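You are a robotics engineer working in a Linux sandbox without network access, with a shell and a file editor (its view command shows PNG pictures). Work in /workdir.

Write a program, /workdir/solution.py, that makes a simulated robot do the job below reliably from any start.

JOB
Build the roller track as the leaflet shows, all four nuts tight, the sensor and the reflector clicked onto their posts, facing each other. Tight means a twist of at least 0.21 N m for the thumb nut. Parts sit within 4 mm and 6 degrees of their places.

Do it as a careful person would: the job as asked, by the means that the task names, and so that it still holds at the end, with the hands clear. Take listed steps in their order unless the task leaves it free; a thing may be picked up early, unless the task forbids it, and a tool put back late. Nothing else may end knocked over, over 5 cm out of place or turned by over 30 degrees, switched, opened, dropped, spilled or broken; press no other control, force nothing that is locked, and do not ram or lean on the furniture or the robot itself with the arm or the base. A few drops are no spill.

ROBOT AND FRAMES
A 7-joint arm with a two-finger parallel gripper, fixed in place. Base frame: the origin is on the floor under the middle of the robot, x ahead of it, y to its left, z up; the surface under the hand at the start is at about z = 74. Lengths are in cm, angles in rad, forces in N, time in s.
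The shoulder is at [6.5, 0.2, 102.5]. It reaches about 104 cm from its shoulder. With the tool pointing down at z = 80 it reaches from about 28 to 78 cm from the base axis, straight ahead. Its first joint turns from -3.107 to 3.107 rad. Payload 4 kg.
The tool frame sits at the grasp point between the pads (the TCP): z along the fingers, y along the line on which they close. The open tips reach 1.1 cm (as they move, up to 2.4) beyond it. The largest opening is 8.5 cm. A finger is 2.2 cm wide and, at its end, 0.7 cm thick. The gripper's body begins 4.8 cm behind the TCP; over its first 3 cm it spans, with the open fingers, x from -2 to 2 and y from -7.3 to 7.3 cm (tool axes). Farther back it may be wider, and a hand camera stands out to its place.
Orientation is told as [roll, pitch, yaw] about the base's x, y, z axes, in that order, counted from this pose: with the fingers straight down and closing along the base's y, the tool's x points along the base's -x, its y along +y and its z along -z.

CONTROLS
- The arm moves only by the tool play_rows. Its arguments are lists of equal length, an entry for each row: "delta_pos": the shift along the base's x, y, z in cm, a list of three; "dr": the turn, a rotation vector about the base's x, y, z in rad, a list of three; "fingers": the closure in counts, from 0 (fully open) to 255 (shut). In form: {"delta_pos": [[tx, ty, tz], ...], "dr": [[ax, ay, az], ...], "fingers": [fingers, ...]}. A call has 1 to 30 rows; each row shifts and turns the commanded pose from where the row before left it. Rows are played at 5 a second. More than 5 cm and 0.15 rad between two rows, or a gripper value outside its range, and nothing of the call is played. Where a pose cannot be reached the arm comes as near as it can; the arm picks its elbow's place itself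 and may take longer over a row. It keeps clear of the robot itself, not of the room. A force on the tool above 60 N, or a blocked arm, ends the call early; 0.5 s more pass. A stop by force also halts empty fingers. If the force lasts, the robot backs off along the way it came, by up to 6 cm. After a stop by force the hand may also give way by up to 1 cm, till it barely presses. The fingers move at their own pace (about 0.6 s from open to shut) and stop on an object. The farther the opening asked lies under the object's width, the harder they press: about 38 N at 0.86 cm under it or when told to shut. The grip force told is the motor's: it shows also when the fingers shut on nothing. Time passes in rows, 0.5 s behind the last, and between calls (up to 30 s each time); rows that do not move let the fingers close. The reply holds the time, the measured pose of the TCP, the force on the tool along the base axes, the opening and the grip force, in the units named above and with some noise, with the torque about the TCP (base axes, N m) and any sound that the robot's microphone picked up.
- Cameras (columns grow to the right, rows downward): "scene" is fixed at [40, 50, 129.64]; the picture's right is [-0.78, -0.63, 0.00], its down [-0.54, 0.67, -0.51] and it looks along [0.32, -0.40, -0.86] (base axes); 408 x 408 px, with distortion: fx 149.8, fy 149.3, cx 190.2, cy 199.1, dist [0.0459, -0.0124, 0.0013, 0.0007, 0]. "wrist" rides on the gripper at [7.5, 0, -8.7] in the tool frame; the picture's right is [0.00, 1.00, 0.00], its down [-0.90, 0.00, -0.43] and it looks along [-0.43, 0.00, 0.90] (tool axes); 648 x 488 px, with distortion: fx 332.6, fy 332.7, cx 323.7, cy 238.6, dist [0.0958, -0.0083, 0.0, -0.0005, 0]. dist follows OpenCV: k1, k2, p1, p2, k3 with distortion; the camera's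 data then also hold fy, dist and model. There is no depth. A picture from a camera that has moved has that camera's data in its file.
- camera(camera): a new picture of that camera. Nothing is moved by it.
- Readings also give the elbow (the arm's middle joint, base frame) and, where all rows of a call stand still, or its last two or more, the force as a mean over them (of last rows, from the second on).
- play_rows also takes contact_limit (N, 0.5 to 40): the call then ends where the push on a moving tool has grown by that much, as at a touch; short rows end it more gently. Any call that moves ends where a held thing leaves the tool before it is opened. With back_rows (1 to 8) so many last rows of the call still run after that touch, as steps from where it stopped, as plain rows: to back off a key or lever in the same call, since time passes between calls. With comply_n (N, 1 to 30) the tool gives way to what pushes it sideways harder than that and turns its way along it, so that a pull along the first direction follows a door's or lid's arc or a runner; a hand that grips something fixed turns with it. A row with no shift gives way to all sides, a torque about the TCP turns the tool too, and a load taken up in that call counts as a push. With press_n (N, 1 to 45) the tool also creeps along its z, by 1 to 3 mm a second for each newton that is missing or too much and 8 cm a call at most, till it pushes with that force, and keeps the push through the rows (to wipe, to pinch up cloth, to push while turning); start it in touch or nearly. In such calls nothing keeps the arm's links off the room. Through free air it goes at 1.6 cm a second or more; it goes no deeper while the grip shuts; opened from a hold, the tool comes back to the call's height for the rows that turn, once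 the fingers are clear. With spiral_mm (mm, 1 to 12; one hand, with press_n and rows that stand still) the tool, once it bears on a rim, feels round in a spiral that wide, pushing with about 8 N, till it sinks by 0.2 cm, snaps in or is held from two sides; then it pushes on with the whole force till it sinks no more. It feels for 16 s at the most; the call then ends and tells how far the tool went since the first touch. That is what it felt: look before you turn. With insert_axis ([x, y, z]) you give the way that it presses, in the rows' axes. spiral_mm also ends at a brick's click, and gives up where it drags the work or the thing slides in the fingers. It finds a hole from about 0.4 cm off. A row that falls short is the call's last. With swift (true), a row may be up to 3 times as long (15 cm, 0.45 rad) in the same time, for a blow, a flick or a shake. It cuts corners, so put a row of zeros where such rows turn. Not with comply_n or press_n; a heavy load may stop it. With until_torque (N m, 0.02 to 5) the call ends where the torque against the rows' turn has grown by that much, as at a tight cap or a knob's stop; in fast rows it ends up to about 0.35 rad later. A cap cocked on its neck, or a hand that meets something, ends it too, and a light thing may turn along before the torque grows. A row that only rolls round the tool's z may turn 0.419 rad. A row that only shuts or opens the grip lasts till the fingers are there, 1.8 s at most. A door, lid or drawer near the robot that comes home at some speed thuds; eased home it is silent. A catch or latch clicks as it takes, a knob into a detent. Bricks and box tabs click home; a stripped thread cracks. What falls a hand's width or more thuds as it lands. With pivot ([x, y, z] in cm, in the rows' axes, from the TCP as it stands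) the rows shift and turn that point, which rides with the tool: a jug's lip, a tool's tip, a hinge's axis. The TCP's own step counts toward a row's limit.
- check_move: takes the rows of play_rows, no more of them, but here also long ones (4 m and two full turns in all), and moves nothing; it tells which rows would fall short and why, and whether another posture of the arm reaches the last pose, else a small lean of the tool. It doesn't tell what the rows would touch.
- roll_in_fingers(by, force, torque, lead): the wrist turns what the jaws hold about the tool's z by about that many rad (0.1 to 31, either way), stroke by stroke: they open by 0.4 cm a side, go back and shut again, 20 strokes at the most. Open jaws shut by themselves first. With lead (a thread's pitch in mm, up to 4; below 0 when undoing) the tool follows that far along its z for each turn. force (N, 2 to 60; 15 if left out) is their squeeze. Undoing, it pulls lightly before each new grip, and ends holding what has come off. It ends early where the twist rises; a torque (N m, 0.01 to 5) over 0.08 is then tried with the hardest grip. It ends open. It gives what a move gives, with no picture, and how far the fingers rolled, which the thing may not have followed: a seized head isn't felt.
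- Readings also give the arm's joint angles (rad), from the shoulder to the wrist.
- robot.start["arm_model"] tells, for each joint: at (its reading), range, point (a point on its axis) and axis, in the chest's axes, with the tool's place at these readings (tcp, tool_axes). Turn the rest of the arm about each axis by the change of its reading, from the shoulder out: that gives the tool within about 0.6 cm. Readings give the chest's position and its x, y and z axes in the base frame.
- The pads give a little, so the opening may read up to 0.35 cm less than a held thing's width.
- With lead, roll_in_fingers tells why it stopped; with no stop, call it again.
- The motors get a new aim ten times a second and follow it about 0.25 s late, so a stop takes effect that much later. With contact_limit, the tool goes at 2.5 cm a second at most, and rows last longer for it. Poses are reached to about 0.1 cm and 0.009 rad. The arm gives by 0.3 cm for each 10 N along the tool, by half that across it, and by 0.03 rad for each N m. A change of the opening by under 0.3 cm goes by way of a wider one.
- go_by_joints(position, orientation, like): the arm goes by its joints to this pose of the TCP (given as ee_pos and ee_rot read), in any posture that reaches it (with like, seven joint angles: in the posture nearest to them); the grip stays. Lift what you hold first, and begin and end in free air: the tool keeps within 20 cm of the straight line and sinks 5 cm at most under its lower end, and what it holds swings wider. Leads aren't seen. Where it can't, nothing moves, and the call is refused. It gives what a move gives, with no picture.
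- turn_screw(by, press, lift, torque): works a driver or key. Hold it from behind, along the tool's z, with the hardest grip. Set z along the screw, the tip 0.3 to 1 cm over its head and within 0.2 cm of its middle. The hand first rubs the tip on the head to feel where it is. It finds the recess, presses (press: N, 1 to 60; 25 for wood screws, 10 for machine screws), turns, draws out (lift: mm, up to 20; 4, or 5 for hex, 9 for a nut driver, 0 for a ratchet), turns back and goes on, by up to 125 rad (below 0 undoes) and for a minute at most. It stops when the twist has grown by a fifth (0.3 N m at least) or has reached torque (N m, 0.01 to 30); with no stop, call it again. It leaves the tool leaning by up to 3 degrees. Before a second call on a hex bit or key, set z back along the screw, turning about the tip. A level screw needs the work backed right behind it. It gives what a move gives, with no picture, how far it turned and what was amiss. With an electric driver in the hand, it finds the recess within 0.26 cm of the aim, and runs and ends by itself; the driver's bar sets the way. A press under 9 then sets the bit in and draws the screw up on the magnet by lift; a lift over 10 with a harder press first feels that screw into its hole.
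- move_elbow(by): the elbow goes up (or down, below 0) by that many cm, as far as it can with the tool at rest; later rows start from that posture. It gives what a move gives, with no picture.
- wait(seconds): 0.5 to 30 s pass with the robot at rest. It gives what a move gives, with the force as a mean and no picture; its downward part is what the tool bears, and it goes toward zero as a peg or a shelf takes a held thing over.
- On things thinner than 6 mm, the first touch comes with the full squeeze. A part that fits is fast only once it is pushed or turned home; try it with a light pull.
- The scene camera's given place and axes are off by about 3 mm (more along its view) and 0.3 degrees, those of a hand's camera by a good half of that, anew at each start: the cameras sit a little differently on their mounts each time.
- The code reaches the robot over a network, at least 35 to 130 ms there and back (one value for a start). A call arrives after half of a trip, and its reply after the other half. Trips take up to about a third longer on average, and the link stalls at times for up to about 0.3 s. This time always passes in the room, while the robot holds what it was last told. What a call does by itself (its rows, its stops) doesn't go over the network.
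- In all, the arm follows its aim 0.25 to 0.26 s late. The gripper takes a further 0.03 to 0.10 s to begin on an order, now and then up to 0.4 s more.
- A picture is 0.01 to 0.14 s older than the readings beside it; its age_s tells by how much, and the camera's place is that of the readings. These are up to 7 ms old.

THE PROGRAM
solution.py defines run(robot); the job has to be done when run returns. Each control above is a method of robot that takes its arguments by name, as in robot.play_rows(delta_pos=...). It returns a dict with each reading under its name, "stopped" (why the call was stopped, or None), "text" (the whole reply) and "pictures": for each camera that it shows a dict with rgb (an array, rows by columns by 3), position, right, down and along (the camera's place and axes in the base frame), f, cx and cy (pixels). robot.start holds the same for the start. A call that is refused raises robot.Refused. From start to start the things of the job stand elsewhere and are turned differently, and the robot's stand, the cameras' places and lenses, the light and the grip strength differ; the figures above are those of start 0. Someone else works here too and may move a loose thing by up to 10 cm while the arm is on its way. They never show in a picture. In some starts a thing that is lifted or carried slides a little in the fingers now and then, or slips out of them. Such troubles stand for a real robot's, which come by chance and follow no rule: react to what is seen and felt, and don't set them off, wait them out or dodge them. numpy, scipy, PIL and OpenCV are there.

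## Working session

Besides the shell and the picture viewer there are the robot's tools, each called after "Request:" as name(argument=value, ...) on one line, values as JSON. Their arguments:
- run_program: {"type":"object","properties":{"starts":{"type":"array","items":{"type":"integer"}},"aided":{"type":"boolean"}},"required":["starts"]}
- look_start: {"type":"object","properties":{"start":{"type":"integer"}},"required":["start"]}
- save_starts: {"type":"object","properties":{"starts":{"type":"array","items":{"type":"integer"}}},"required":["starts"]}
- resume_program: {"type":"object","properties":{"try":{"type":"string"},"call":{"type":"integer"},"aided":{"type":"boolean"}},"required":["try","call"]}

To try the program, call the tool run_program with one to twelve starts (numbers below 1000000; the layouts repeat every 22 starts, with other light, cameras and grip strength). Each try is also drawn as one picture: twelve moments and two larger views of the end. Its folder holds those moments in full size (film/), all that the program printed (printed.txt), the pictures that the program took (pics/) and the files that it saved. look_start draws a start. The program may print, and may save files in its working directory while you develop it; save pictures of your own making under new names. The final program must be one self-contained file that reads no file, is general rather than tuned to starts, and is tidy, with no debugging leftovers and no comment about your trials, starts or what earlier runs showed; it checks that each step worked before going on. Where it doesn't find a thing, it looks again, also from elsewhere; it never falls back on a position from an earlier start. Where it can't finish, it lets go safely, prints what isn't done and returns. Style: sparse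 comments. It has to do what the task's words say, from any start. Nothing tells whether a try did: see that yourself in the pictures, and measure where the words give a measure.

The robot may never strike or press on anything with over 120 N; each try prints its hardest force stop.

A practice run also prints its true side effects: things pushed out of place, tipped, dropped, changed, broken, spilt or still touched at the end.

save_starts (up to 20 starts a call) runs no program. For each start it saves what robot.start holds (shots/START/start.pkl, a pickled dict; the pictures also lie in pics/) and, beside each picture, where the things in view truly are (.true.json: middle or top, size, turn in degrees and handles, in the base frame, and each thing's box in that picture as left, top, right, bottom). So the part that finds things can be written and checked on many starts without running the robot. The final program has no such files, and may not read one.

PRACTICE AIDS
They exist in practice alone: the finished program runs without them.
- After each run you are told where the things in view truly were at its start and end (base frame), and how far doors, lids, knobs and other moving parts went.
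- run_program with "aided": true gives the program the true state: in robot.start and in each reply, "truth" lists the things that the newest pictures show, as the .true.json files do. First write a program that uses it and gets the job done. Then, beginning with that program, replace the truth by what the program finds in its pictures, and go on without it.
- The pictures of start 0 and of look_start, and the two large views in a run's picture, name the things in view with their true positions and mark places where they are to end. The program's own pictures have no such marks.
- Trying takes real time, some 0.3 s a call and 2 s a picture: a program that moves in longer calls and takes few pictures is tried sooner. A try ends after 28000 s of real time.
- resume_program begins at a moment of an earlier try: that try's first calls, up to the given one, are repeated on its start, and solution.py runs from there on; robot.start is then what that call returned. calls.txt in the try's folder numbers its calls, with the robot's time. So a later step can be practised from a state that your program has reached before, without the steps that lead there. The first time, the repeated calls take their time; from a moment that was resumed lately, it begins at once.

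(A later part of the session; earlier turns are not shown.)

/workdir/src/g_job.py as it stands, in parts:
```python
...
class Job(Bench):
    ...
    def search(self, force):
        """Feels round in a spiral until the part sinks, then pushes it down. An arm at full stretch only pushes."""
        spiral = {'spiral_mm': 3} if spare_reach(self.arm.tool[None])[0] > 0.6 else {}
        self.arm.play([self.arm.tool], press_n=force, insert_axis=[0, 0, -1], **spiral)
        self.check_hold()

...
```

Request:
run_program(starts=[101,93,88,89,90,91,92,94,95,96,97,98], aided=true)

```text
start 101: the program ran to its end; ended at 1749 s after 477 calls; force stops 0; side effects: none; picture: runs/022_start101/film.png
truly, at the start (base frame, cm): track frame middle [69.7, 1.8, 78.4], turned -92.0 degrees; steel roller middle [49.8, -31.2, 76.4], turned -99.0 degrees; steel roller middle [55.2, -32.0, 76.4], turned -99.0 degrees; steel roller middle [66.1, -33.7, 76.4], turned -99.0 degrees; steel roller middle [71.5, -34.6, 76.4], turned -99.0 degrees; brake roller middle [60.7, -32.9, 76.4], turned -99.0 degrees; steel roller middle [84.7, -39.1, 75.2], turned 101.0 degrees; guide rail middle [63.5, 22.0, 75.1], turned -1.0 degrees; guide rail middle [73.7, 26.8, 75.1], turned -178.0 degrees; end stop middle [51.0, -6.7, 76.7], turned -172.0 degrees; thumb nut middle [54.4, 43.4, 74.9], turned 37.0 degrees; thumb nut middle [63.8, 55.2, 74.9], turned -77.0 degrees; thumb nut middle [49.9, 8.0, 74.9], turned 130.0 degrees; thumb nut middle [63.4, 41.9, 74.9], turned -163.0 degrees; light sensor middle [55.2, 35.5, 76.1], turned 49.0 degrees; reflector middle [48.2, 30.7, 76.1], turned -119.0 degrees
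truly, at the end (base frame, cm): track frame middle [66.4, 1.8, 78.4], turned -91.0 degrees; steel roller middle [66.5, 15.8, 78.8], turned -1.0 degrees; steel roller middle [66.6, 10.8, 78.8], turned -1.0 degrees; steel roller middle [66.5, 5.7, 78.8], turned -1.0 degrees; steel roller middle [66.5, 0.6, 78.8], turned -1.0 degrees; brake roller middle [66.3, -4.3, 78.8], turned -1.0 degrees; steel roller middle [66.4, -9.3, 78.8], turned 179.0 degrees; guide rail middle [57.4, 3.3, 80.5], turned 89.0 degrees; guide rail middle [75.4, 3.0, 80.5], turned -91.0 degrees; end stop middle [66.1, -12.6, 79.7], turned 89.0 degrees; thumb nut middle [75.7, 13.1, 82.5], turned -28.0 degrees; thumb nut middle [57.2, -6.6, 82.5], turned -158.0 degrees; thumb nut middle [75.3, -6.9, 82.5], turned 98.0 degrees; thumb nut middle [57.5, 13.4, 82.5], turned 150.0 degrees; light sensor middle [79.1, 1.0, 82.9], turned -92.0 degrees; reflector middle [54.0, 1.4, 82.9], turned -91.0 degrees
The roller track is built.

start 93: the program ran to its end; ended at 2108 s after 637 calls; force stops 0; side effects: none; picture: runs/022_start93/film.png
truly, at the start (base frame, cm): track frame middle [67.8, 1.9, 78.4], turned -91.0 degrees; steel roller middle [45.3, -15.1, 75.2], turned 92.0 degrees; steel roller middle [56.9, -25.5, 76.4], turned -93.0 degrees; steel roller middle [67.9, -26.1, 76.4], turned -93.0 degrees; steel roller middle [72.8, -36.1, 76.0], turned 87.0 degrees; brake roller middle [62.4, -25.8, 76.4], turned -93.0 degrees; steel roller middle [78.9, -26.7, 76.4], turned -93.0 degrees; guide rail middle [56.0, 23.2, 75.1], turned 5.0 degrees; guide rail middle [59.9, 28.3, 75.1], turned 0.0 degrees; end stop middle [45.3, 5.3, 76.7], turned 24.0 degrees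; thumb nut middle [49.7, 43.4, 74.9], turned -144.0 degrees; thumb nut middle [47.1, 37.5, 74.9], turned 139.0 degrees; thumb nut middle [64.5, 34.9, 74.9], turned -65.0 degrees; thumb nut middle [78.7, 29.6, 74.9], turned 85.0 degrees; light sensor middle [76.0, 23.2, 76.1], turned -127.0 degrees; reflector middle [50.0, 52.8, 76.1], turned 131.0 degrees
truly, at the end (base frame, cm): track frame middle [66.4, 1.9, 78.4], turned -91.0 degrees; steel roller middle [66.4, 5.8, 78.8], turned 180.0 degrees; steel roller middle [66.5, 15.8, 78.8], turned -1.0 degrees; steel roller middle [66.4, 10.8, 78.8], turned -1.0 degrees; steel roller middle [66.4, 0.8, 78.8], turned 179.0 degrees; brake roller middle [66.3, -4.2, 78.8], turned -1.0 degrees; steel roller middle [66.4, -9.2, 78.8], turned -1.0 degrees; guide rail middle [57.3, 3.3, 80.5], turned -90.0 degrees; guide rail middle [75.4, 3.3, 80.5], turned 90.0 degrees; end stop middle [66.0, -12.5, 79.7], turned 90.0 degrees; thumb nut middle [75.6, 13.2, 82.5], turned 155.0 degrees; thumb nut middle [57.4, 13.4, 82.5], turned 79.0 degrees; thumb nut middle [75.4, -6.8, 82.5], turned -130.0 degrees; thumb nut middle [57.2, -6.6, 82.5], turned 13.0 degrees; light sensor middle [76.0, 23.2, 76.1], turned -127.0 degrees; reflector middle [48.1, 9.6, 75.8], turned 101.0 degrees
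reflector: it does not go into its place
reflector: the reflector slipped out of the fingers
reflector: no reflector is in sight
reflector: the fingers missed the reflector
reflector: it does not go into its place
reflector: the fingers missed the reflector
reflector: the fingers missed the reflector
reflector: the fingers missed the reflector
gave up on reflector
Not done: reflector, sensor

start 88: the program ran to its end; ended at 1669 s after 432 calls; force stops 0; side effects: none; picture: runs/022_start88/film.png
truly, at the start (base frame, cm): track frame middle [51.1, 6.2, 78.4], turned -87.0 degrees; steel roller middle [30.8, -4.7, 75.2], turned -78.0 degrees; steel roller middle [40.9, -24.6, 76.4], turned -97.0 degrees; steel roller middle [51.9, -25.9, 76.4], turned -97.0 degrees; steel roller middle [62.0, -34.2, 76.3], turned 85.0 degrees; brake roller middle [46.4, -25.2, 76.4], turned -97.0 degrees; steel roller middle [70.2, -12.4, 75.2], turned -91.0 degrees; guide rail middle [49.5, 29.4, 75.1], turned 0.0 degrees; guide rail middle [59.2, 39.0, 75.1], turned -5.0 degrees; end stop middle [32.3, 17.2, 76.7], turned 6.0 degrees; thumb nut middle [56.8, 46.7, 74.9], turned 158.0 degrees; thumb nut middle [45.1, 54.0, 74.9], turned -35.0 degrees; thumb nut middle [64.9, 45.4, 74.9], turned -116.0 degrees; thumb nut middle [73.9, 31.2, 74.9], turned 51.0 degrees; light sensor middle [34.3, 38.0, 76.1], turned -78.0 degrees; reflector middle [37.5, 47.5, 76.1], turned 155.0 degrees
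truly, at the end (base frame, cm): track frame middle [51.1, 6.3, 78.4], turned -87.0 degrees; steel roller middle [51.7, -4.8, 78.8], turned 3.0 degrees; steel roller middle [50.6, 15.2, 78.8], turned 3.0 degrees; steel roller middle [50.8, 10.1, 78.8], turned 3.0 degrees; steel roller middle [51.0, 5.2, 78.8], turned -177.0 degrees; brake roller middle [51.2, 0.2, 78.8], turned 3.0 degrees; steel roller middle [50.4, 20.2, 78.8], turned 3.0 degrees; guide rail middle [60.0, 8.3, 80.5], turned 93.0 degrees; guide rail middle [42.0, 7.3, 80.5], turned 93.0 degrees; end stop middle [51.9, -8.1, 79.7], turned -87.0 degrees; thumb nut middle [59.5, 18.1, 82.5], turned 102.0 degrees; thumb nut middle [60.6, -1.8, 82.5], turned -123.0 degrees; thumb nut middle [41.4, 17.1, 82.5], turned -157.0 degrees; thumb nut middle [42.4, -2.8, 82.5], turned 50.0 degrees; light sensor middle [63.8, 6.4, 82.9], turned -87.0 degrees; reflector middle [38.7, 5.0, 82.9], turned -87.0 degrees
The roller track is built.

start 89: the program ran to its end; ended at 1641 s after 473 calls; force stops 0; side effects: none; picture: runs/022_start89/film.png
truly, at the start (base frame, cm): track frame middle [55.5, 17.1, 78.4], turned -91.0 degrees; steel roller middle [34.5, -11.1, 75.2], turned -81.0 degrees; steel roller middle [44.7, -15.2, 76.4], turned -76.0 degrees; steel roller middle [55.4, -12.6, 76.4], turned -76.0 degrees; steel roller middle [60.8, -11.2, 76.4], turned -76.0 degrees; brake roller middle [50.1, -13.9, 76.4], turned -76.0 degrees; steel roller middle [72.3, -9.7, 75.2], turned -166.0 degrees; guide rail middle [53.1, 41.1, 75.1], turned 12.0 degrees; guide rail middle [62.1, 49.8, 75.1], turned -7.0 degrees; end stop middle [37.6, 23.5, 76.7], turned 9.0 degrees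; thumb nut middle [44.3, 55.9, 74.9], turned -88.0 degrees; thumb nut middle [75.5, 39.2, 74.9], turned 108.0 degrees; thumb nut middle [73.2, 28.2, 74.9], turned 47.0 degrees; thumb nut middle [61.3, 72.6, 74.9], turned 80.0 degrees; light sensor middle [65.9, 59.2, 76.1], turned -41.0 degrees; reflector middle [43.6, 60.9, 76.1], turned 177.0 degrees
truly, at the end (base frame, cm): track frame middle [55.5, 17.1, 78.4], turned -91.0 degrees; steel roller middle [55.3, 5.9, 78.8], turned -1.0 degrees; steel roller middle [55.8, 26.0, 78.8], turned -1.0 degrees; steel roller middle [55.6, 16.0, 78.8], turned 0.0 degrees; steel roller middle [55.6, 20.9, 78.8], turned -1.0 degrees; brake roller middle [55.6, 10.9, 78.8], turned -1.0 degrees; steel roller middle [55.8, 31.0, 78.8], turned 180.0 degrees; guide rail middle [64.7, 18.4, 80.5], turned 90.0 degrees; guide rail middle [46.3, 18.4, 80.5], turned -91.0 degrees; end stop middle [55.5, 2.6, 79.7], turned -91.0 degrees; thumb nut middle [64.7, 28.4, 82.5], turned -161.0 degrees; thumb nut middle [46.5, 28.6, 82.5], turned 71.0 degrees; thumb nut middle [64.6, 8.4, 82.5], turned 2.0 degrees; thumb nut middle [46.4, 8.6, 82.5], turned 14.0 degrees; light sensor middle [68.3, 16.3, 82.9], turned -91.0 degrees; reflector middle [43.1, 16.6, 82.9], turned -90.0 degrees
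The roller track is built.

start 90: the program ran to its end; ended at 1587 s after 404 calls; force stops 0; side effects: none; picture: runs/022_start90/film.png
truly, at the start (base frame, cm): track frame middle [57.6, 0.9, 78.4], turned -93.0 degrees; steel roller middle [32.4, -22.6, 75.2], turned 89.0 degrees; steel roller middle [41.6, -31.1, 76.4], turned -101.0 degrees; steel roller middle [52.4, -33.2, 76.4], turned -101.0 degrees; steel roller middle [57.8, -34.3, 76.4], turned -101.0 degrees; brake roller middle [47.0, -32.2, 76.4], turned -101.0 degrees; steel roller middle [72.0, -38.6, 75.2], turned -155.0 degrees; guide rail middle [45.4, 23.2, 75.1], turned 7.0 degrees; guide rail middle [50.7, 30.0, 75.1], turned -1.0 degrees; end stop middle [34.3, 2.4, 76.7], turned 18.0 degrees; thumb nut middle [52.0, 39.6, 74.9], turned 170.0 degrees; thumb nut middle [68.0, 37.9, 74.9], turned 107.0 degrees; thumb nut middle [32.0, 34.3, 74.9], turned 120.0 degrees; thumb nut middle [34.6, 47.0, 74.9], turned 179.0 degrees; light sensor middle [35.1, 40.7, 76.1], turned 142.0 degrees; reflector middle [61.3, 54.5, 76.1], turned -86.0 degrees
truly, at the end (base frame, cm): track frame middle [57.6, 0.9, 78.4], turned -93.0 degrees; steel roller middle [57.7, -0.2, 78.8], turned 177.0 degrees; steel roller middle [58.3, 14.8, 78.8], turned -2.0 degrees; steel roller middle [58.2, 9.8, 78.8], turned -3.0 degrees; steel roller middle [57.8, 4.9, 78.8], turned -3.0 degrees; brake roller middle [57.4, -5.1, 78.8], turned -3.0 degrees; steel roller middle [57.2, -10.1, 78.8], turned 177.0 degrees; guide rail middle [48.6, 2.6, 80.5], turned 87.0 degrees; guide rail middle [66.7, 2.0, 80.5], turned 87.0 degrees; end stop middle [57.0, -13.5, 79.7], turned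 87.0 degrees; thumb nut middle [66.3, -8.1, 82.5], turned 83.0 degrees; thumb nut middle [48.1, -7.3, 82.5], turned 43.0 degrees; thumb nut middle [49.1, 12.7, 82.5], turned 41.0 degrees; thumb nut middle [67.2, 11.9, 82.5], turned 95.0 degrees; light sensor middle [70.3, -0.3, 82.9], turned -92.0 degrees; reflector middle [45.2, 0.9, 82.9], turned -93.0 degrees
rail 1: the guide rail slipped out of the fingers
The roller track is built.

start 91: the program ran to its end; ended at 1699 s after 478 calls; force stops 0; side effects: none; picture: runs/022_start91/film.png
truly, at the start (base frame, cm): track frame middle [64.0, 5.7, 78.4], turned 85.0 degrees; steel roller middle [51.8, -24.5, 76.4], turned -96.0 degrees; steel roller middle [57.3, -25.1, 76.4], turned -96.0 degrees; steel roller middle [68.2, -26.3, 76.4], turned -96.0 degrees; steel roller middle [73.7, -26.9, 76.4], turned -96.0 degrees; brake roller middle [62.7, -25.7, 76.4], turned -96.0 degrees; steel roller middle [85.8, -30.1, 75.2], turned 52.0 degrees; guide rail middle [59.3, 27.0, 75.1], turned -1.0 degrees; guide rail middle [66.1, 37.4, 75.1], turned 6.0 degrees; end stop middle [44.3, 5.3, 76.7], turned -5.0 degrees; thumb nut middle [74.7, 50.0, 74.9], turned -146.0 degrees; thumb nut middle [47.5, 32.0, 74.9], turned -80.0 degrees; thumb nut middle [42.5, 35.9, 74.9], turned -18.0 degrees; thumb nut middle [58.1, 55.7, 74.9], turned 13.0 degrees; light sensor middle [46.5, 45.4, 76.1], turned 92.0 degrees; reflector middle [61.0, 46.6, 76.1], turned -33.0 degrees
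truly, at the end (base frame, cm): track frame middle [63.9, 5.7, 78.4], turned 85.0 degrees; steel roller middle [63.0, -8.2, 78.8], turned -5.0 degrees; steel roller middle [63.4, -3.1, 78.8], turned -5.0 degrees; steel roller middle [63.8, 1.8, 78.8], turned -5.0 degrees; steel roller middle [64.1, 6.8, 78.8], turned -5.0 degrees; brake roller middle [64.6, 11.8, 78.8], turned -5.0 degrees; steel roller middle [65.1, 16.8, 78.8], turned -5.0 degrees; guide rail middle [72.8, 3.6, 80.5], turned 86.0 degrees; guide rail middle [54.9, 5.0, 80.5], turned -95.0 degrees; end stop middle [65.3, 20.1, 79.7], turned -95.0 degrees; thumb nut middle [73.7, 13.5, 82.5], turned 173.0 degrees; thumb nut middle [55.6, 15.0, 82.5], turned -148.0 degrees; thumb nut middle [53.9, -4.9, 82.5], turned -97.0 degrees; thumb nut middle [72.1, -6.4, 82.5], turned -70.0 degrees; light sensor middle [51.3, 7.3, 82.9], turned 85.0 degrees; reflector middle [76.4, 5.3, 82.9], turned 85.0 degrees
The roller track is built.

start 92: the program ran to its end; ended at 1697 s after 495 calls; force stops 0; side effects: none; picture: runs/022_start92/film.png
truly, at the start (base frame, cm): track frame middle [66.4, -1.0, 78.4], turned 93.0 degrees; steel roller middle [42.4, -32.4, 75.2], turned 91.0 degrees; steel roller middle [51.5, -32.4, 76.4], turned -91.0 degrees; steel roller middle [62.5, -32.6, 76.4], turned -91.0 degrees; steel roller middle [68.0, -32.7, 76.4], turned -91.0 degrees; brake roller middle [57.0, -32.5, 76.4], turned -91.0 degrees; steel roller middle [82.1, -32.5, 75.2], turned -77.0 degrees; guide rail middle [57.5, 25.2, 75.1], turned -5.0 degrees; guide rail middle [58.1, 47.5, 75.1], turned 81.0 degrees; end stop middle [47.7, -9.9, 76.7], turned -3.0 degrees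; thumb nut middle [48.0, 16.5, 74.9], turned -150.0 degrees; thumb nut middle [79.1, 26.2, 74.9], turned 174.0 degrees; thumb nut middle [69.7, 30.6, 74.9], turned 0.0 degrees; light sensor middle [68.1, 50.2, 76.1], turned 41.0 degrees; reflector middle [41.4, 46.2, 76.1], turned 162.0 degrees
truly, at the end (base frame, cm): track frame middle [66.4, -1.0, 78.4], turned 93.0 degrees; steel roller middle [67.3, -14.8, 78.8], turned -177.0 degrees; steel roller middle [67.0, -9.9, 78.8], turned 3.0 degrees; steel roller middle [66.8, -4.9, 78.8], turned 3.0 degrees; steel roller middle [66.5, 0.1, 78.8], turned 3.0 degrees; brake roller middle [65.9, 5.0, 78.8], turned 3.0 degrees; steel roller middle [65.7, 10.1, 78.8], turned 3.0 degrees; guide rail middle [57.4, -3.0, 80.5], turned -87.0 degrees; guide rail middle [75.6, -2.0, 80.5], turned -87.0 degrees; end stop middle [65.8, 13.3, 79.7], turned 93.0 degrees; thumb nut middle [56.9, 7.1, 82.5], turned 161.0 degrees; thumb nut middle [75.1, 8.1, 82.5], turned 134.0 degrees; thumb nut middle [57.9, -12.9, 82.5], turned -69.0 degrees; thumb nut middle [76.1, -11.9, 82.5], turned 139.0 degrees; light sensor middle [53.7, -1.1, 82.9], turned 92.0 degrees; reflector middle [78.8, 0.3, 82.9], turned 93.0 degrees
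roller 6: the steel roller is not where it was
The roller track is built.

start 94: the program ran to its end; ended at 1560 s after 390 calls; force stops 0; side effects: none; picture: runs/022_start94/film.png
truly, at the start (base frame, cm): track frame middle [53.7, -8.2, 78.4], turned -91.0 degrees; steel roller middle [47.3, -29.4, 75.2], turned 179.0 degrees; steel roller middle [40.2, -43.0, 76.4], turned -102.0 degrees; steel roller middle [67.6, -50.3, 75.2], turned 89.0 degrees; steel roller middle [55.0, -53.3, 76.3], turned -101.0 degrees; brake roller middle [45.6, -44.1, 76.4], turned -102.0 degrees; steel roller middle [61.7, -47.4, 76.4], turned -102.0 degrees; guide rail middle [55.3, 12.9, 75.1], turned -7.0 degrees; guide rail middle [58.0, 20.2, 75.1], turned -5.0 degrees; end stop middle [33.8, -1.6, 76.7], turned -26.0 degrees; thumb nut middle [44.8, 36.5, 74.9], turned -100.0 degrees; thumb nut middle [37.6, 17.1, 74.9], turned 12.0 degrees; thumb nut middle [39.5, 34.2, 74.9], turned -59.0 degrees; thumb nut middle [52.8, 27.7, 74.9], turned 18.0 degrees; light sensor middle [55.9, 33.0, 76.1], turned -166.0 degrees; reflector middle [66.1, 35.3, 76.1], turned -91.0 degrees
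truly, at the end (base frame, cm): track frame middle [53.7, -8.2, 78.4], turned -91.0 degrees; steel roller middle [53.7, 0.6, 78.8], turned 179.0 degrees; steel roller middle [54.1, 5.6, 78.8], turned -1.0 degrees; steel roller middle [53.5, -19.3, 78.8], turned -1.0 degrees; steel roller middle [53.5, -9.3, 78.8], turned -1.0 degrees; brake roller middle [53.7, -14.3, 78.8], turned -1.0 degrees; steel roller middle [53.7, -4.3, 78.8], turned 179.0 degrees; guide rail middle [44.6, -6.8, 80.5], turned 89.0 degrees; guide rail middle [62.8, -7.0, 80.5], turned 89.0 degrees; end stop middle [53.6, -22.6, 79.7], turned -91.0 degrees; thumb nut middle [44.5, -16.7, 82.5], turned 151.0 degrees; thumb nut middle [44.8, 3.3, 82.5], turned -53.0 degrees; thumb nut middle [62.7, -17.0, 82.5], turned -149.0 degrees; thumb nut middle [63.0, 3.0, 82.5], turned -47.0 degrees; light sensor middle [66.4, -9.0, 82.9], turned -91.0 degrees; reflector middle [41.3, -8.6, 82.9], turned -91.0 degrees
The roller track is built.

start 95: the program ran to its end; ended at 1639 s after 456 calls; force stops 0; side effects: none; picture: runs/022_start95/film.png
truly, at the start (base frame, cm): track frame middle [53.7, 11.8, 78.4], turned -96.0 degrees; steel roller middle [39.4, -17.3, 76.4], turned -87.0 degrees; steel roller middle [45.0, -21.4, 76.4], turned -88.0 degrees; steel roller middle [56.0, -20.9, 76.4], turned -88.0 degrees; steel roller middle [61.7, -27.1, 76.3], turned -90.0 degrees; brake roller middle [50.5, -21.1, 76.4], turned -88.0 degrees; steel roller middle [74.6, -24.0, 75.2], turned -135.0 degrees; guide rail middle [51.9, 33.1, 75.1], turned 0.0 degrees; guide rail middle [62.0, 43.2, 75.1], turned 2.0 degrees; end stop middle [33.8, 12.2, 76.7], turned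 12.0 degrees; thumb nut middle [58.8, 57.2, 74.9], turned -8.0 degrees; thumb nut middle [43.4, 41.5, 74.9], turned -58.0 degrees; thumb nut middle [44.7, 62.6, 74.9], turned -58.0 degrees; thumb nut middle [33.5, 32.5, 74.9], turned -91.0 degrees; light sensor middle [46.1, 68.4, 76.1], turned -179.0 degrees; reflector middle [41.9, 55.2, 76.1], turned 146.0 degrees
truly, at the end (base frame, cm): track frame middle [53.7, 11.8, 78.4], turned -96.0 degrees; steel roller middle [53.5, 10.7, 78.8], turned -6.0 degrees; steel roller middle [54.0, 15.6, 78.8], turned -6.0 degrees; steel roller middle [55.0, 25.6, 78.8], turned -6.0 degrees; steel roller middle [54.7, 20.6, 78.8], turned -6.0 degrees; brake roller middle [53.2, 5.7, 78.8], turned -6.0 degrees; steel roller middle [52.7, 0.7, 78.8], turned 174.0 degrees; guide rail middle [44.8, 14.0, 80.5], turned 85.0 degrees; guide rail middle [62.7, 12.2, 80.5], turned 84.0 degrees; end stop middle [52.3, -2.5, 79.7], turned -96.0 degrees; thumb nut middle [43.8, 4.1, 82.5], turned -86.0 degrees; thumb nut middle [63.9, 22.2, 82.5], turned -106.0 degrees; thumb nut middle [45.7, 24.1, 82.5], turned -127.0 degrees; thumb nut middle [61.9, 2.3, 82.5], turned -163.0 degrees; light sensor middle [66.3, 9.9, 82.9], turned -96.0 degrees; reflector middle [41.3, 12.4, 82.9], turned -96.0 degrees
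The roller track is built.

start 96: the program ran to its end; ended at 2005 s after 627 calls; force stops 0; side effects: none; picture: runs/022_start96/film.png
truly, at the start (base frame, cm): track frame middle [58.5, 20.0, 78.4], turned -90.0 degrees; steel roller middle [34.5, -19.7, 75.2], turned 94.0 degrees; steel roller middle [43.8, -12.5, 76.4], turned -91.0 degrees; steel roller middle [54.8, -12.7, 76.4], turned -91.0 degrees; steel roller middle [60.3, -12.8, 76.4], turned -91.0 degrees; brake roller middle [49.3, -12.6, 76.4], turned -91.0 degrees; steel roller middle [75.3, 3.4, 75.2], turned -88.0 degrees; guide rail middle [56.8, 40.6, 75.1], turned -2.0 degrees; guide rail middle [71.5, 55.4, 75.1], turned -18.0 degrees; end stop middle [41.9, 18.4, 76.7], turned -174.0 degrees; thumb nut middle [39.6, 46.2, 74.9], turned -87.0 degrees; thumb nut middle [59.4, 69.2, 74.9], turned 88.0 degrees; thumb nut middle [44.5, 48.5, 74.9], turned -46.0 degrees; thumb nut middle [48.3, 72.0, 74.9], turned -98.0 degrees; light sensor middle [48.3, 55.9, 76.1], turned 12.0 degrees; reflector middle [39.7, 61.6, 76.1], turned 157.0 degrees
truly, at the end (base frame, cm): track frame middle [58.5, 20.0, 78.4], turned -90.0 degrees; steel roller middle [58.5, 8.9, 78.8], turned 180.0 degrees; steel roller middle [58.6, 28.9, 78.8], turned 0.0 degrees; steel roller middle [58.4, 23.8, 78.8], turned 0.0 degrees; steel roller middle [58.4, 18.9, 78.8], turned 0.0 degrees; brake roller middle [58.7, 13.9, 78.8], turned 0.0 degrees; steel roller middle [58.4, 33.9, 78.8], turned 180.0 degrees; guide rail middle [67.6, 21.3, 80.5], turned -90.0 degrees; guide rail middle [49.4, 21.4, 80.5], turned 90.0 degrees; end stop middle [58.5, 5.6, 79.7], turned 90.0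 degrees; thumb nut middle [67.6, 31.4, 82.5], turned -168.0 degrees; thumb nut middle [49.4, 11.4, 82.5], turned -22.0 degrees; thumb nut middle [67.6, 11.4, 82.5], turned 35.0 degrees; thumb nut middle [49.4, 31.4, 82.5], turned -170.0 degrees; light sensor middle [38.5, 36.1, 75.4], turned -48.0 degrees; reflector middle [46.1, 19.4, 82.9], turned -90.0 degrees
sensor: no light sensor is in sight
sensor: no light sensor is in sight
sensor: no light sensor is in sight
sensor: no light sensor is in sight
sensor: no light sensor is in sight
sensor: no light sensor is in sight
sensor: no light sensor is in sight
sensor: no light sensor is in sight
gave up on sensor
Not done: sensor

start 97: the program ran to its end; ended at 1866 s after 451 calls; force stops 0; side effects: none; picture: runs/022_start97/film.png
truly, at the start (base frame, cm): track frame middle [50.3, 3.5, 78.4], turned -89.0 degrees; steel roller middle [37.0, -26.2, 76.4], turned -103.0 degrees; steel roller middle [42.3, -27.5, 76.4], turned -103.0 degrees; steel roller middle [53.1, -30.0, 76.4], turned -103.0 degrees; steel roller middle [58.4, -31.2, 76.4], turned -103.0 degrees; brake roller middle [31.3, -22.0, 75.2], turned -85.0 degrees; steel roller middle [68.3, -37.7, 75.2], turned -149.0 degrees; guide rail middle [29.8, 15.8, 75.1], turned 92.0 degrees; guide rail middle [48.9, 58.6, 75.1], turned -87.0 degrees; end stop middle [34.2, 11.0, 76.7], turned 0.0 degrees; thumb nut middle [67.4, 15.7, 74.9], turned 1.0 degrees; thumb nut middle [43.8, 24.2, 74.9], turned 70.0 degrees; thumb nut middle [65.3, 32.1, 74.9], turned -48.0 degrees; light sensor middle [52.3, 40.0, 76.1], turned 73.0 degrees; reflector middle [38.3, 33.0, 76.1], turned 113.0 degrees; roller track leaflet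 middle [86.2, 10.4, 87.3], turned -74.0 degrees
truly, at the end (base frame, cm): track frame middle [50.3, 3.5, 78.4], turned -89.0 degrees; steel roller middle [50.3, 17.4, 78.8], turned 1.0 degrees; steel roller middle [50.1, 12.4, 78.8], turned 1.0 degrees; steel roller middle [50.2, 7.4, 78.8], turned 0.0 degrees; steel roller middle [50.2, 2.4, 78.8], turned 1.0 degrees; brake roller middle [50.2, -2.6, 78.8], turned 1.0 degrees; steel roller middle [50.6, -7.5, 78.8], turned -179.0 degrees; guide rail middle [59.3, 5.1, 80.5], turned 91.0 degrees; guide rail middle [41.3, 4.9, 80.5], turned 91.0 degrees; end stop middle [50.4, -10.8, 79.7], turned -89.0 degrees; thumb nut middle [59.5, -5.0, 82.5], turned -67.0 degrees; thumb nut middle [41.3, -5.2, 82.5], turned -27.0 degrees; thumb nut middle [41.0, 14.8, 82.5], turned -16.0 degrees; thumb nut middle [59.2, 15.0, 82.5], turned -94.0 degrees; light sensor middle [63.0, 3.1, 82.9], turned -89.0 degrees; reflector middle [37.9, 2.8, 82.9], turned -89.0 degrees
rail 2: the guide rail is not where it was
The roller track is built.

start 98: the program ran to its end; ended at 1533 s after 400 calls; force stops 0; side effects: none; picture: runs/022_start98/film.png
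truly, at the start (base frame, cm): track frame middle [30.5, -49.6, 78.4], turned -132.0 degrees; steel roller middle [-5.0, -56.9, 76.4], turned -132.0 degrees; steel roller middle [-0.9, -60.5, 76.4], turned -132.0 degrees; steel roller middle [7.3, -67.9, 76.4], turned -132.0 degrees; steel roller middle [11.4, -71.5, 76.4], turned -132.0 degrees; brake roller middle [3.2, -64.2, 76.4], turned -132.0 degrees; steel roller middle [20.8, -80.6, 75.2], turned -101.0 degrees; guide rail middle [43.4, -32.5, 75.1], turned -41.0 degrees; guide rail middle [50.5, -21.0, 75.1], turned -48.0 degrees; end stop middle [15.4, -36.0, 76.7], turned 149.0 degrees; thumb nut middle [61.8, -14.3, 74.9], turned 7.0 degrees; thumb nut middle [38.6, -5.8, 74.9], turned 109.0 degrees; thumb nut middle [54.1, 4.2, 74.9], turned -6.0 degrees; thumb nut middle [50.9, -29.3, 74.9], turned 13.0 degrees; light sensor middle [54.9, -5.2, 76.1], turned 142.0 degrees; reflector middle [68.6, -20.1, 76.1], turned -1.0 degrees
truly, at the end (base frame, cm): track frame middle [30.5, -49.6, 78.4], turned -132.0 degrees; steel roller middle [39.7, -39.3, 78.8], turned -42.0 degrees; steel roller middle [36.5, -43.0, 78.8], turned -42.0 degrees; steel roller middle [33.1, -46.8, 78.8], turned -42.0 degrees; steel roller middle [29.7, -50.4, 78.8], turned -42.0 degrees; brake roller middle [26.4, -54.1, 78.8], turned -42.0 degrees; steel roller middle [23.0, -57.9, 78.8], turned -42.0 degrees; guide rail middle [24.6, -42.4, 80.5], turned 49.0 degrees; guide rail middle [38.1, -54.5, 80.5], turned 48.0 degrees; end stop middle [20.9, -60.4, 79.7], turned -131.0 degrees; thumb nut middle [44.9, -47.1, 82.5], turned -59.0 degrees; thumb nut middle [31.2, -35.0, 82.5], turned 23.0 degrees; thumb nut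 middle [18.0, -50.0, 82.5], turned -120.0 degrees; thumb nut middle [31.6, -62.0, 82.5], turned -50.0 degrees; light sensor middle [39.6, -58.5, 82.9], turned -131.0 degrees; reflector middle [20.8, -41.8, 82.9], turned -132.0 degrees
The roller track is built.
```

```bash
cd /workdir
python tools/summ.py "022_start93" "022_start96" -q | cut -c1-330
```

```text
## 022_start93
  rest i.94 p.79 c2.8 g.77(m0.4) a.54 t SP[0.09,-0.06,-1.12] False 0.1 g.60 a.62 SP[-0.02,0.12,-0.17] False 0.16 g.76 a.59 t SP[-0.11,0.22,-0.16] False 0.14 g.66 a.65 SP[0.13,0.02,-0.24] False 0.15 
    1646.9 !! mount it does not go into its place
      g.87 PUT i.93 p.81 c2.9 HEARD thud 
    1698.1 !! travel the reflector slipped out of the fingers
      F.44 i.00 
    1738.6 !! mount no reflector is in sight
      SURVEY i.53 p.84(m0.4) c3.6 g.78(m0.6) PUT i.38 p.29 
    1823.6 !! pick the fingers missed the reflector
      i.43 p.86 c0.4 g.98 PUT i.38 p.27 c1.8 g.46 a.30 t SP[-0.21,-0.15,-0.01]? False 1.09 g.47 a.43 t SP[-0.2,0.07,-0.01]? False 1.07 g.47(m0.5) a.33 t SP[-0.2,-0.12,0.01]? False 1.02 g.49 a.41 t SP[-0.24,-0.08,0.0]? False 1.06 
    1962.8 !! mount it does not go into its place
      g.47 PUT F.42 i.38 p.35 
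    2012.6 !! pick the fingers missed the reflector
      i.29 p.93 c1.4 g.98 PUT i.37 p.34 
    2058.9 !! pick the fingers missed the reflector
      i.29 p.82 c1.4 g.96 PUT i.39 p.34 
    2106.5 !! pick the fingers missed the reflector
     
## 022_start96
  239 roller 3  i.85 p.77 c0.4 g.87 a.35 t t ok -0.06 f.58 f.58 s.65
  277 roller 4  i.83 p.70 c0.1 g.84 a.38 t t ok -0.03 f.61 f.61 s.63
  412 end stop  i.91 p.93 c1.5 g.96 a.48 t t t t SP[0.03,-0.11,-0.11]? ok 0.01 f.63 f.64 s.97
  553 rail 2    i.93 p.39(m0.6) c8.7 g.47 PUT i.00 i.88 p.98 c1.2 g.69 a.50 t SP[-0.17,-0.25,-3.51] ok 0.08 f.30 f.30 s.89
 1046 nut 2     i.00 i.64 p.65 c0.0 g.58 a.38 t SP[0.13,-0.06,-0.68] ok 0.68 R15 R15 R8T R0T R0T f.41 f.34 s.74
  rest i.00 
    1642.7 !! mount no light sensor is in sight
      SURVEY i.00 
    1697.4 !! mount no light sensor is in sight
      F.35 SURVEY 
    1753.0 !! mount no light sensor is in sight
      SURVEY 
    1788.9 !! mount no light sensor is in sight
      SURVEY i.00 
    1847.5 !! mount no light sensor is in sight
      F.33 SURVEY 
    1903.4 !! mount no light sensor is in sight
      SURVEY 
    1939.1 !! mount no light sensor is in sight
      SURVEY i.00 
    2000.0 !! mount no light sensor is in sight
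     
```

```bash
cd /workdir && awk '/======== nut 4/{f=1} f' runs/022_start93/log.txt | head -60 | cut -c1-330
```

```text
 1553.9 > mount ======== nut 4
 1560.1    .388 play_rows [-7.29, 59.09, -6.05, 23]  [50.08, 52.55, 90.51] F [-0.2, -0.3, -0.1] Mz 0.01 w 8.52 j3/7 -0.141 -0.199  
 1560.1   pic 77
 1560.1 > inspect reflector q0.94 [49.99, 52.75, 76.1] yaw 130 err [-0.01, -0.05, -0.0] yaw 131.0 tilt 0
 1567.6    .390 play_rows [-0.59, -0.23, -8.67, 30]  [49.37, 52.2, 81.6] F [-0.3, 0.2, 0.5] Mz 0.02 w 5.02 j3/7 -0.489 2.005  
 1569.0    .391 play_rows [-0.02, -0.01, -0.31, 4]  [49.38, 52.18, 81.21] F [1.5, 0.3, 0.0] Mz -0.01 w 5.02 j3/7 -0.487 2.066  
 1569.0   pic 78
 1569.0   fit pick reflector pic [78] q 0.79 [50.02, 52.77, 76.1] moved [-0.0, -0.04, 0.0] [0.0, 0.0, 0.012] err [0.02, -0.03, -0.0] yaw 131.0 tilt 0
 1570.0    .393 play_rows [0.13, 0.15, 0.32, 1]  [49.54, 52.34, 81.69] F [-0.5, -0.6, -0.3] Mz -0.02 w 5.02 j3/7 -0.485 2.07  
 1572.9    .394 play_rows [-0.03, -0.01, -3.46, 12] {'contact_limit': 4.0} [49.45, 52.37, 78.18] F [-0.4, 0.8, -0.6] Mz 0.01 w 5.02 j3/7 -0.436 2.012  
 1573.9    .395 play_rows [0.0, 0.0, 0.0, 1]  [49.46, 52.37, 78.19] F [-0.5, 0.2, -0.6] Mz 0.01 w 3.64 j3/7 -0.436 2.012  
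 1575.1    .396 play_rows [0.0, 0.0, 3.0, 3]  [49.43, 52.35, 81.16] F [0.1, -0.9, -0.5] Mz 0.02 w 3.64 j3/7 -0.497 2.084  
 1575.1 > pick cost 2.8 opening 5.0 hold [0.4, -0.0, 2.16] [68.02, 78.23, -0.09, -0.49, 2.97]
 1582.0    .397 play_rows [8.82, -24.87, 8.23, 30]  [58.25, 27.48, 89.37] F [1.1, -0.2, -0.3] Mz -0.01 w 3.64 j3/7 -0.401 1.335  
 1588.6    .398 play_rows [-3.6, -26.05, 0.0, 30]  [54.7, 1.39, 89.42] F [0.5, 0.9, -1.2] Mz 0.01 w 3.64 j3/7 0.079 0.005  
 1589.8    .399 play_rows [0.0, -0.0, -1.6, 3]  [54.69, 1.39, 87.9] F [-0.2, 1.0, 0.6] Mz -0.03 w 3.64 j3/7 0.079 0.007  
 1589.8   pic 79
 1589.8   fit gauge reflector pic [79] q 0.77 [53.88, 1.39, 85.43] moved [0.0, -0.22, -0.44] [0.117, -0.001, -0.0] err [-0.12, -0.01, 0.03] yaw -91.0 tilt 1
 1589.8   fit align frame pic [79] q 0.54 [66.22, 1.9, 74.0] moved [-0.01, -0.16, 0.0] [0.0, 0.0, 0.0] err [-0.18, -0.0, 0.0] yaw -91.0 tilt 0
 1591.1    .401 play_rows [0.31, 0.04, -1.0, 2]  [55.05, 1.44, 86.89] F [-0.1, -0.4, 0.5] Mz 0.0 w 3.64 j3/7 0.077 0.003  
 1592.6    .402 play_rows [-0.05, -0.01, -1.29, 7] {'contact_limit': 4} [55.04, 1.42, 86.55] F [0.0, 0.3, 0.2] Mz -0.01 w 3.64 j3/7 0.077 0.005 stopped in row 4: TOUCH 
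 1596.3    .403 play_rows [0.0, 0.0, 0.0, 1] {'press_n': 20, 'insert_axis': [0, 0, -1], 'spiral_mm': 3} [55.13, 1.39, 85.42] F [-0.7, 1.1, 1.6] Mz -0.03 w 3.64 j3/7 0.075 0.007 stopped in row 1: it sank and bears again, or is held from two sides; the commanded pose is now the measured one {'the tool went since the first touch': 
 1596.3 > click_on False gap 0.1 
 1598.1    .404 play_rows [0.03, 0.03, 2.68, 6]  [55.17, 1.51, 88.01] F [0.7, -0.1, 0.9] Mz -0.02 w 3.64 j3/7 0.075 0.002  
 1598.1   pic 80
 1598.1   fit gauge reflector pic [80] q 0.60 [54.05, 1.54, 85.66] moved [-0.0, -0.0, 0.01] [0.032, -0.0, -0.0] err [-0.15, 0.04, 0.06] yaw -91.0 tilt 7
 1598.1   fit align frame pic [80] q 0.62 [66.35, 1.89, 74.0] moved [-0.0, -0.02, 0.0] [0.0, 0.0, -0.0] err [-0.05, -0.01, 0.0] yaw -91.0 tilt 0
 1599.1    .406 play_rows [0.05, -0.09, -1.15, 1]  [55.24, 1.34, 86.89] F [1.0, 0.6, -0.6] Mz 0.04 w 3.64 j3/7 0.077 0.003  
 1599.9    .407 play_rows [-0.02, 0.08, -0.03, 1]  [55.19, 1.41, 86.9] F [0.0, 1.1, -0.5] Mz 0.0 w 3.64 j3/7 0.075 0.007  
 1601.8    .408 play_rows [0.03, 0.01, -1.34, 7] {'contact_limit': 4} [55.3, 1.46, 85.67] F [2.0, 1.1, 0.7] Mz 0.0 w 3.64 j3/7 0.073 0.007  
 1613.2    .409 play_rows [0.0, 0.0, 0.0, 1] {'press_n': 20, 'insert_axis': [0, 0, -1], 'spiral_mm': 3} [55.29, 1.55, 85.42] F [-1.1, 0.0, 0.3] Mz 0.07 w 3.64 j3/7 0.082 -0.023 stopped in row 1: it sank and bears again, or is held from two sides; the commanded pose is now the measured one {'the tool went since the first touch': 
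 1613.2 > click_on False gap 0.16 
 1615.0    .410 play_rows [-0.05, -0.13, 2.64, 6]  [55.28, 1.49, 88.13] F [-0.8, 0.2, 0.0] Mz -0.02 w 3.64 j3/7 0.072 -0.002  
 1615.0   pic 81
 1615.0   fit gauge reflector pic [81] q 0.76 [54.0, 1.54, 85.78] moved [-0.01, -0.07, -0.02] [-0.01, -0.001, -0.0] err [-0.2, 0.04, 0.08] yaw -91.0 tilt 9
 1615.0   fit align frame pic [81] q 0.59 [66.35, 1.88, 74.0] moved [0.01, -0.02, 0.0] [0.0, 0.0, -0.0] err [-0.05, -0.02, 0.0] yaw -91.0 tilt 0
 1616.0    .412 play_rows [-0.08, -0.08, -1.26, 1]  [55.06, 1.43, 86.79] F [0.7, -0.7, -0.2] Mz -0.01 w 3.64 j3/7 0.072 0.003  
 1616.8    .413 play_rows [0.14, -0.02, 0.08, 1]  [55.26, 1.36, 86.9] F [0.3, -0.2, 0.5] Mz 0.0 w 3.64 j3/7 0.073 0.003  
 1617.6    .414 play_rows [-0.04, 0.03, -0.02, 1]  [55.15, 1.43, 86.79] F [-0.3, -1.1, 0.4] Mz 0.01 w 3.64 j3/7 0.072 0.002  
 1619.3    .415 play_rows [0.05, -0.02, -1.22, 7] {'contact_limit': 4} [55.32, 1.4, 86.4] F [-0.3, 0.4, -1.1] Mz -0.03 w 3.64 j3/7 0.072 0.003 stopped in row 6: TOUCH 
 1631.6    .416 play_rows [0.0, 0.0, 0.0, 1] {'press_n': 20, 'insert_axis': [0, 0, -1], 'spiral_mm': 3} [55.2, 1.6, 85.43] F [-0.5, 0.4, 1.5] Mz 0.04 w 3.64 j3/7 0.084 -0.033 stopped in row 1: it sank and bears again, or is held from two sides; the commanded pose is now the measured one {'the tool went since the first touch': [-
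 1631.6 > click_on False gap 0.14 
 1633.4    .417 play_rows [0.01, -0.19, 2.64, 6]  [55.12, 1.43, 87.95] F [0.3, -0.1, -0.1] Mz 0.02 w 3.64 j3/7 0.068 -0.002  
 1633.4   pic 82
 1633.4   fit gauge reflector pic [82] q 0.66 [53.93, 1.45, 85.6] moved [-0.0, -0.01, -0.01] [0.017, -0.0, 0.0] err [-0.17, 0.05, 0.0] yaw -91.0 tilt 9
 1633.4   fit align frame pic [82] q 0.65 [66.36, 1.89, 74.0] moved [0.0, -0.02, 0.0] [0.0, 0.0, 0.0] err [-0.04, -0.01, 0.0] yaw -91.0 tilt 0
 1634.5    .419 play_rows [0.12, -0.03, -1.1, 1]  [55.26, 1.36, 86.91] F [-0.1, -0.9, 0.9] Mz 0.0 w 3.64 j3/7 0.068 0.003  
 1636.5    .420 play_rows [-0.02, 0.04, -1.36, 7] {'contact_limit': 4} [55.37, 1.47, 85.73] F [-0.1, -0.5, 2.7] Mz 0.01 w 3.64 j3/7 0.068 0.002  
 1646.9    .421 play_rows [0.0, 0.0, 0.0, 1] {'press_n': 20, 'insert_axis': [0, 0, -1], 'spiral_mm': 3} [55.48, 1.5, 85.35] F [-1.3, 0.0, 2.1] Mz -0.06 w 3.64 j3/7 0.07 -0.012 stopped in row 1: it sank and bears again, or is held from two sides; the commanded pose is now the measured one {'the tool went since the first touch': [
 1646.9 > click_on False gap 0.15 
 1646.9 !! mount it does not go into its place
 1648.5    .422 play_rows [0.0, 0.0, 4.0, 5]  [55.49, 1.52, 88.63] F [1.0, 0.5, -0.1] Mz 0.03 w 3.64 j3/7 0.07 -0.012  {'out of reach, approached as far as the arm can': 'row 5 (row 5: joint 6 at its end (1 is at the shoulder); short by 0.7 cm and 0.017 rad)'}
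 1649.4    .423 play_rows [3.05, 24.17, 1.25, 30]  [55.63, 1.46, 89.38] F [-0.1, -0.6, 0.2] Mz 0.0 w 3.64 j3/7 0.07 -0.01  {'out of reach, approached as far as the arm can': 'row 1 (row 1: joint 6 at its end (1 is at the shoulder); short by 0.5 cm and 0.017 rad)'}
 1655.9    .424 play_rows [-9.5, 26.25, 0.0, 30]  [46.12, 27.77, 89.25] F [0.3, 0.4, -0.2] Mz 0.0 w 3.64 j3/7 -0.023 -0.054  
 1657.1    .425 play_rows [0.0, 0.0, -8.93, 3]  [46.17, 27.96, 80.4] F [0.3, 0.1, -0.4] Mz -0.02 w 3.64 j3/7 0.051 -0.321  
 1658.4    .426 play_rows [0.0, 0.0, 15.0, 4]  [46.04, 27.71, 95.4] F [-0.1, 0.2, 0.4] Mz 0.0 w 3.64 j3/7 -0.07 0.117  
 1661.8    .427 go_by_joi   [48.74, 29.56, 112.02] F [0.1, 0.1, -0.3] Mz 0.0 w 3.64 j3/7 -0.033 -0.005  
 1668.5    .428 play_rows [0.3, 22.38, -31.07, 30]  [49.03, 51.99, 80.92] F [-0.4, 1.0, 0.0] Mz -0.04 w 3.64 j3/7 0.281 1.557  
 1669.5    .429 play_rows [0.0, 0.0, 0.0, 2]  [49.04, 51.94, 80.95] F [1.2, 0.2, -0.4] Mz -0.01 w 3.64 j3/7 0.279 1.557  
 1669.5   pic 83
```

```bash
cd /workdir && grep -E "^ *[0-9.]+ +\.(402|403|404|408|409|416|421) " runs/022_start93/log.txt | cut -c100-800; echo; for d in runs/019* runs/020* runs/022*; do grep -B1 "> click_on" $d/log.txt | grep -v '^--' | paste - - | python -c "
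import sys,re
for l in sys.stdin:
    m=re.search(r'\[(\S+), (\S+), (\S+)\] F (\[.*?\]).*?touch.: (\[.*?\])(.*?)\}.*click_on (.*)',l)
    print('$d'[5:],m.groups()[3:] if m else l[:200].strip())
"; done | grep -v "True gap" 
```

```text
, 0.3, 0.2] Mz -0.01 w 3.64 j3/7 0.077 0.005 stopped in row 4: TOUCH 
: 3} [55.13, 1.39, 85.42] F [-0.7, 1.1, 1.6] Mz -0.03 w 3.64 j3/7 0.075 0.007 stopped in row 1: it sank and bears again, or is held from two sides; the commanded pose is now the measured one {'the tool went since the first touch': [0.09, -0.06, -1.12]}
 3.64 j3/7 0.075 0.002  
.1, 0.7] Mz 0.0 w 3.64 j3/7 0.073 0.007  
: 3} [55.29, 1.55, 85.42] F [-1.1, 0.0, 0.3] Mz 0.07 w 3.64 j3/7 0.082 -0.023 stopped in row 1: it sank and bears again, or is held from two sides; the commanded pose is now the measured one {'the tool went since the first touch': [-0.02, 0.12, -0.17]}
: 3} [55.2, 1.6, 85.43] F [-0.5, 0.4, 1.5] Mz 0.04 w 3.64 j3/7 0.084 -0.033 stopped in row 1: it sank and bears again, or is held from two sides; the commanded pose is now the measured one {'the tool went since the first touch': [-0.11, 0.22, -0.16]}
: 3} [55.48, 1.5, 85.35] F [-1.3, 0.0, 2.1] Mz -0.06 w 3.64 j3/7 0.07 -0.012 stopped in row 1: it sank and bears again, or is held from two sides; the commanded pose is now the measured one {'the tool went since the first touch': [0.13, 0.02, -0.24]}

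019_start65 ('[5.1, -20.0, 1.5]', '[0.64, -1.54, -0.26]', '', 'False gap 0.92 ')
019_start65 ('[4.6, -21.6, 2.2]', '[0.71, -1.52, -0.61]', '', 'False gap 0.64 ')
019_start65 ('[-1.2, -0.8, 0.6]', '[0.52, -1.1, -1.15]', '', 'False gap -0.34 ')
022_start93 ('[-0.7, 1.1, 1.6]', '[0.09, -0.06, -1.12]', '', 'False gap 0.1 ')
022_start93 ('[-1.1, 0.0, 0.3]', '[-0.02, 0.12, -0.17]', '', 'False gap 0.16 ')
022_start93 ('[-0.5, 0.4, 1.5]', '[-0.11, 0.22, -0.16]', '', 'False gap 0.14 ')
022_start93 ('[-1.3, 0.0, 2.1]', '[0.13, 0.02, -0.24]', '', 'False gap 0.15 ')
022_start93 ('[3.1, -1.0, 7.5]', '[-0.21, -0.15, -0.01]', '', 'False gap 1.09 ')
022_start93 ('[0.4, -5.5, 9.3]', '[-0.2, 0.07, -0.01]', '', 'False gap 1.07 ')
022_start93 ('[4.2, -1.8, 7.6]', '[-0.2, -0.12, 0.01]', '', 'False gap 1.02 ')
022_start93 ('[3.3, -1.6, 7.8]', '[-0.24, -0.08, 0.0]', '', 'False gap 1.06 ')
022_start94 ('[-0.3, 0.4, -0.4]', '[0.2, 0.06, -1.22]', '', 'False gap -0.06 ')
```

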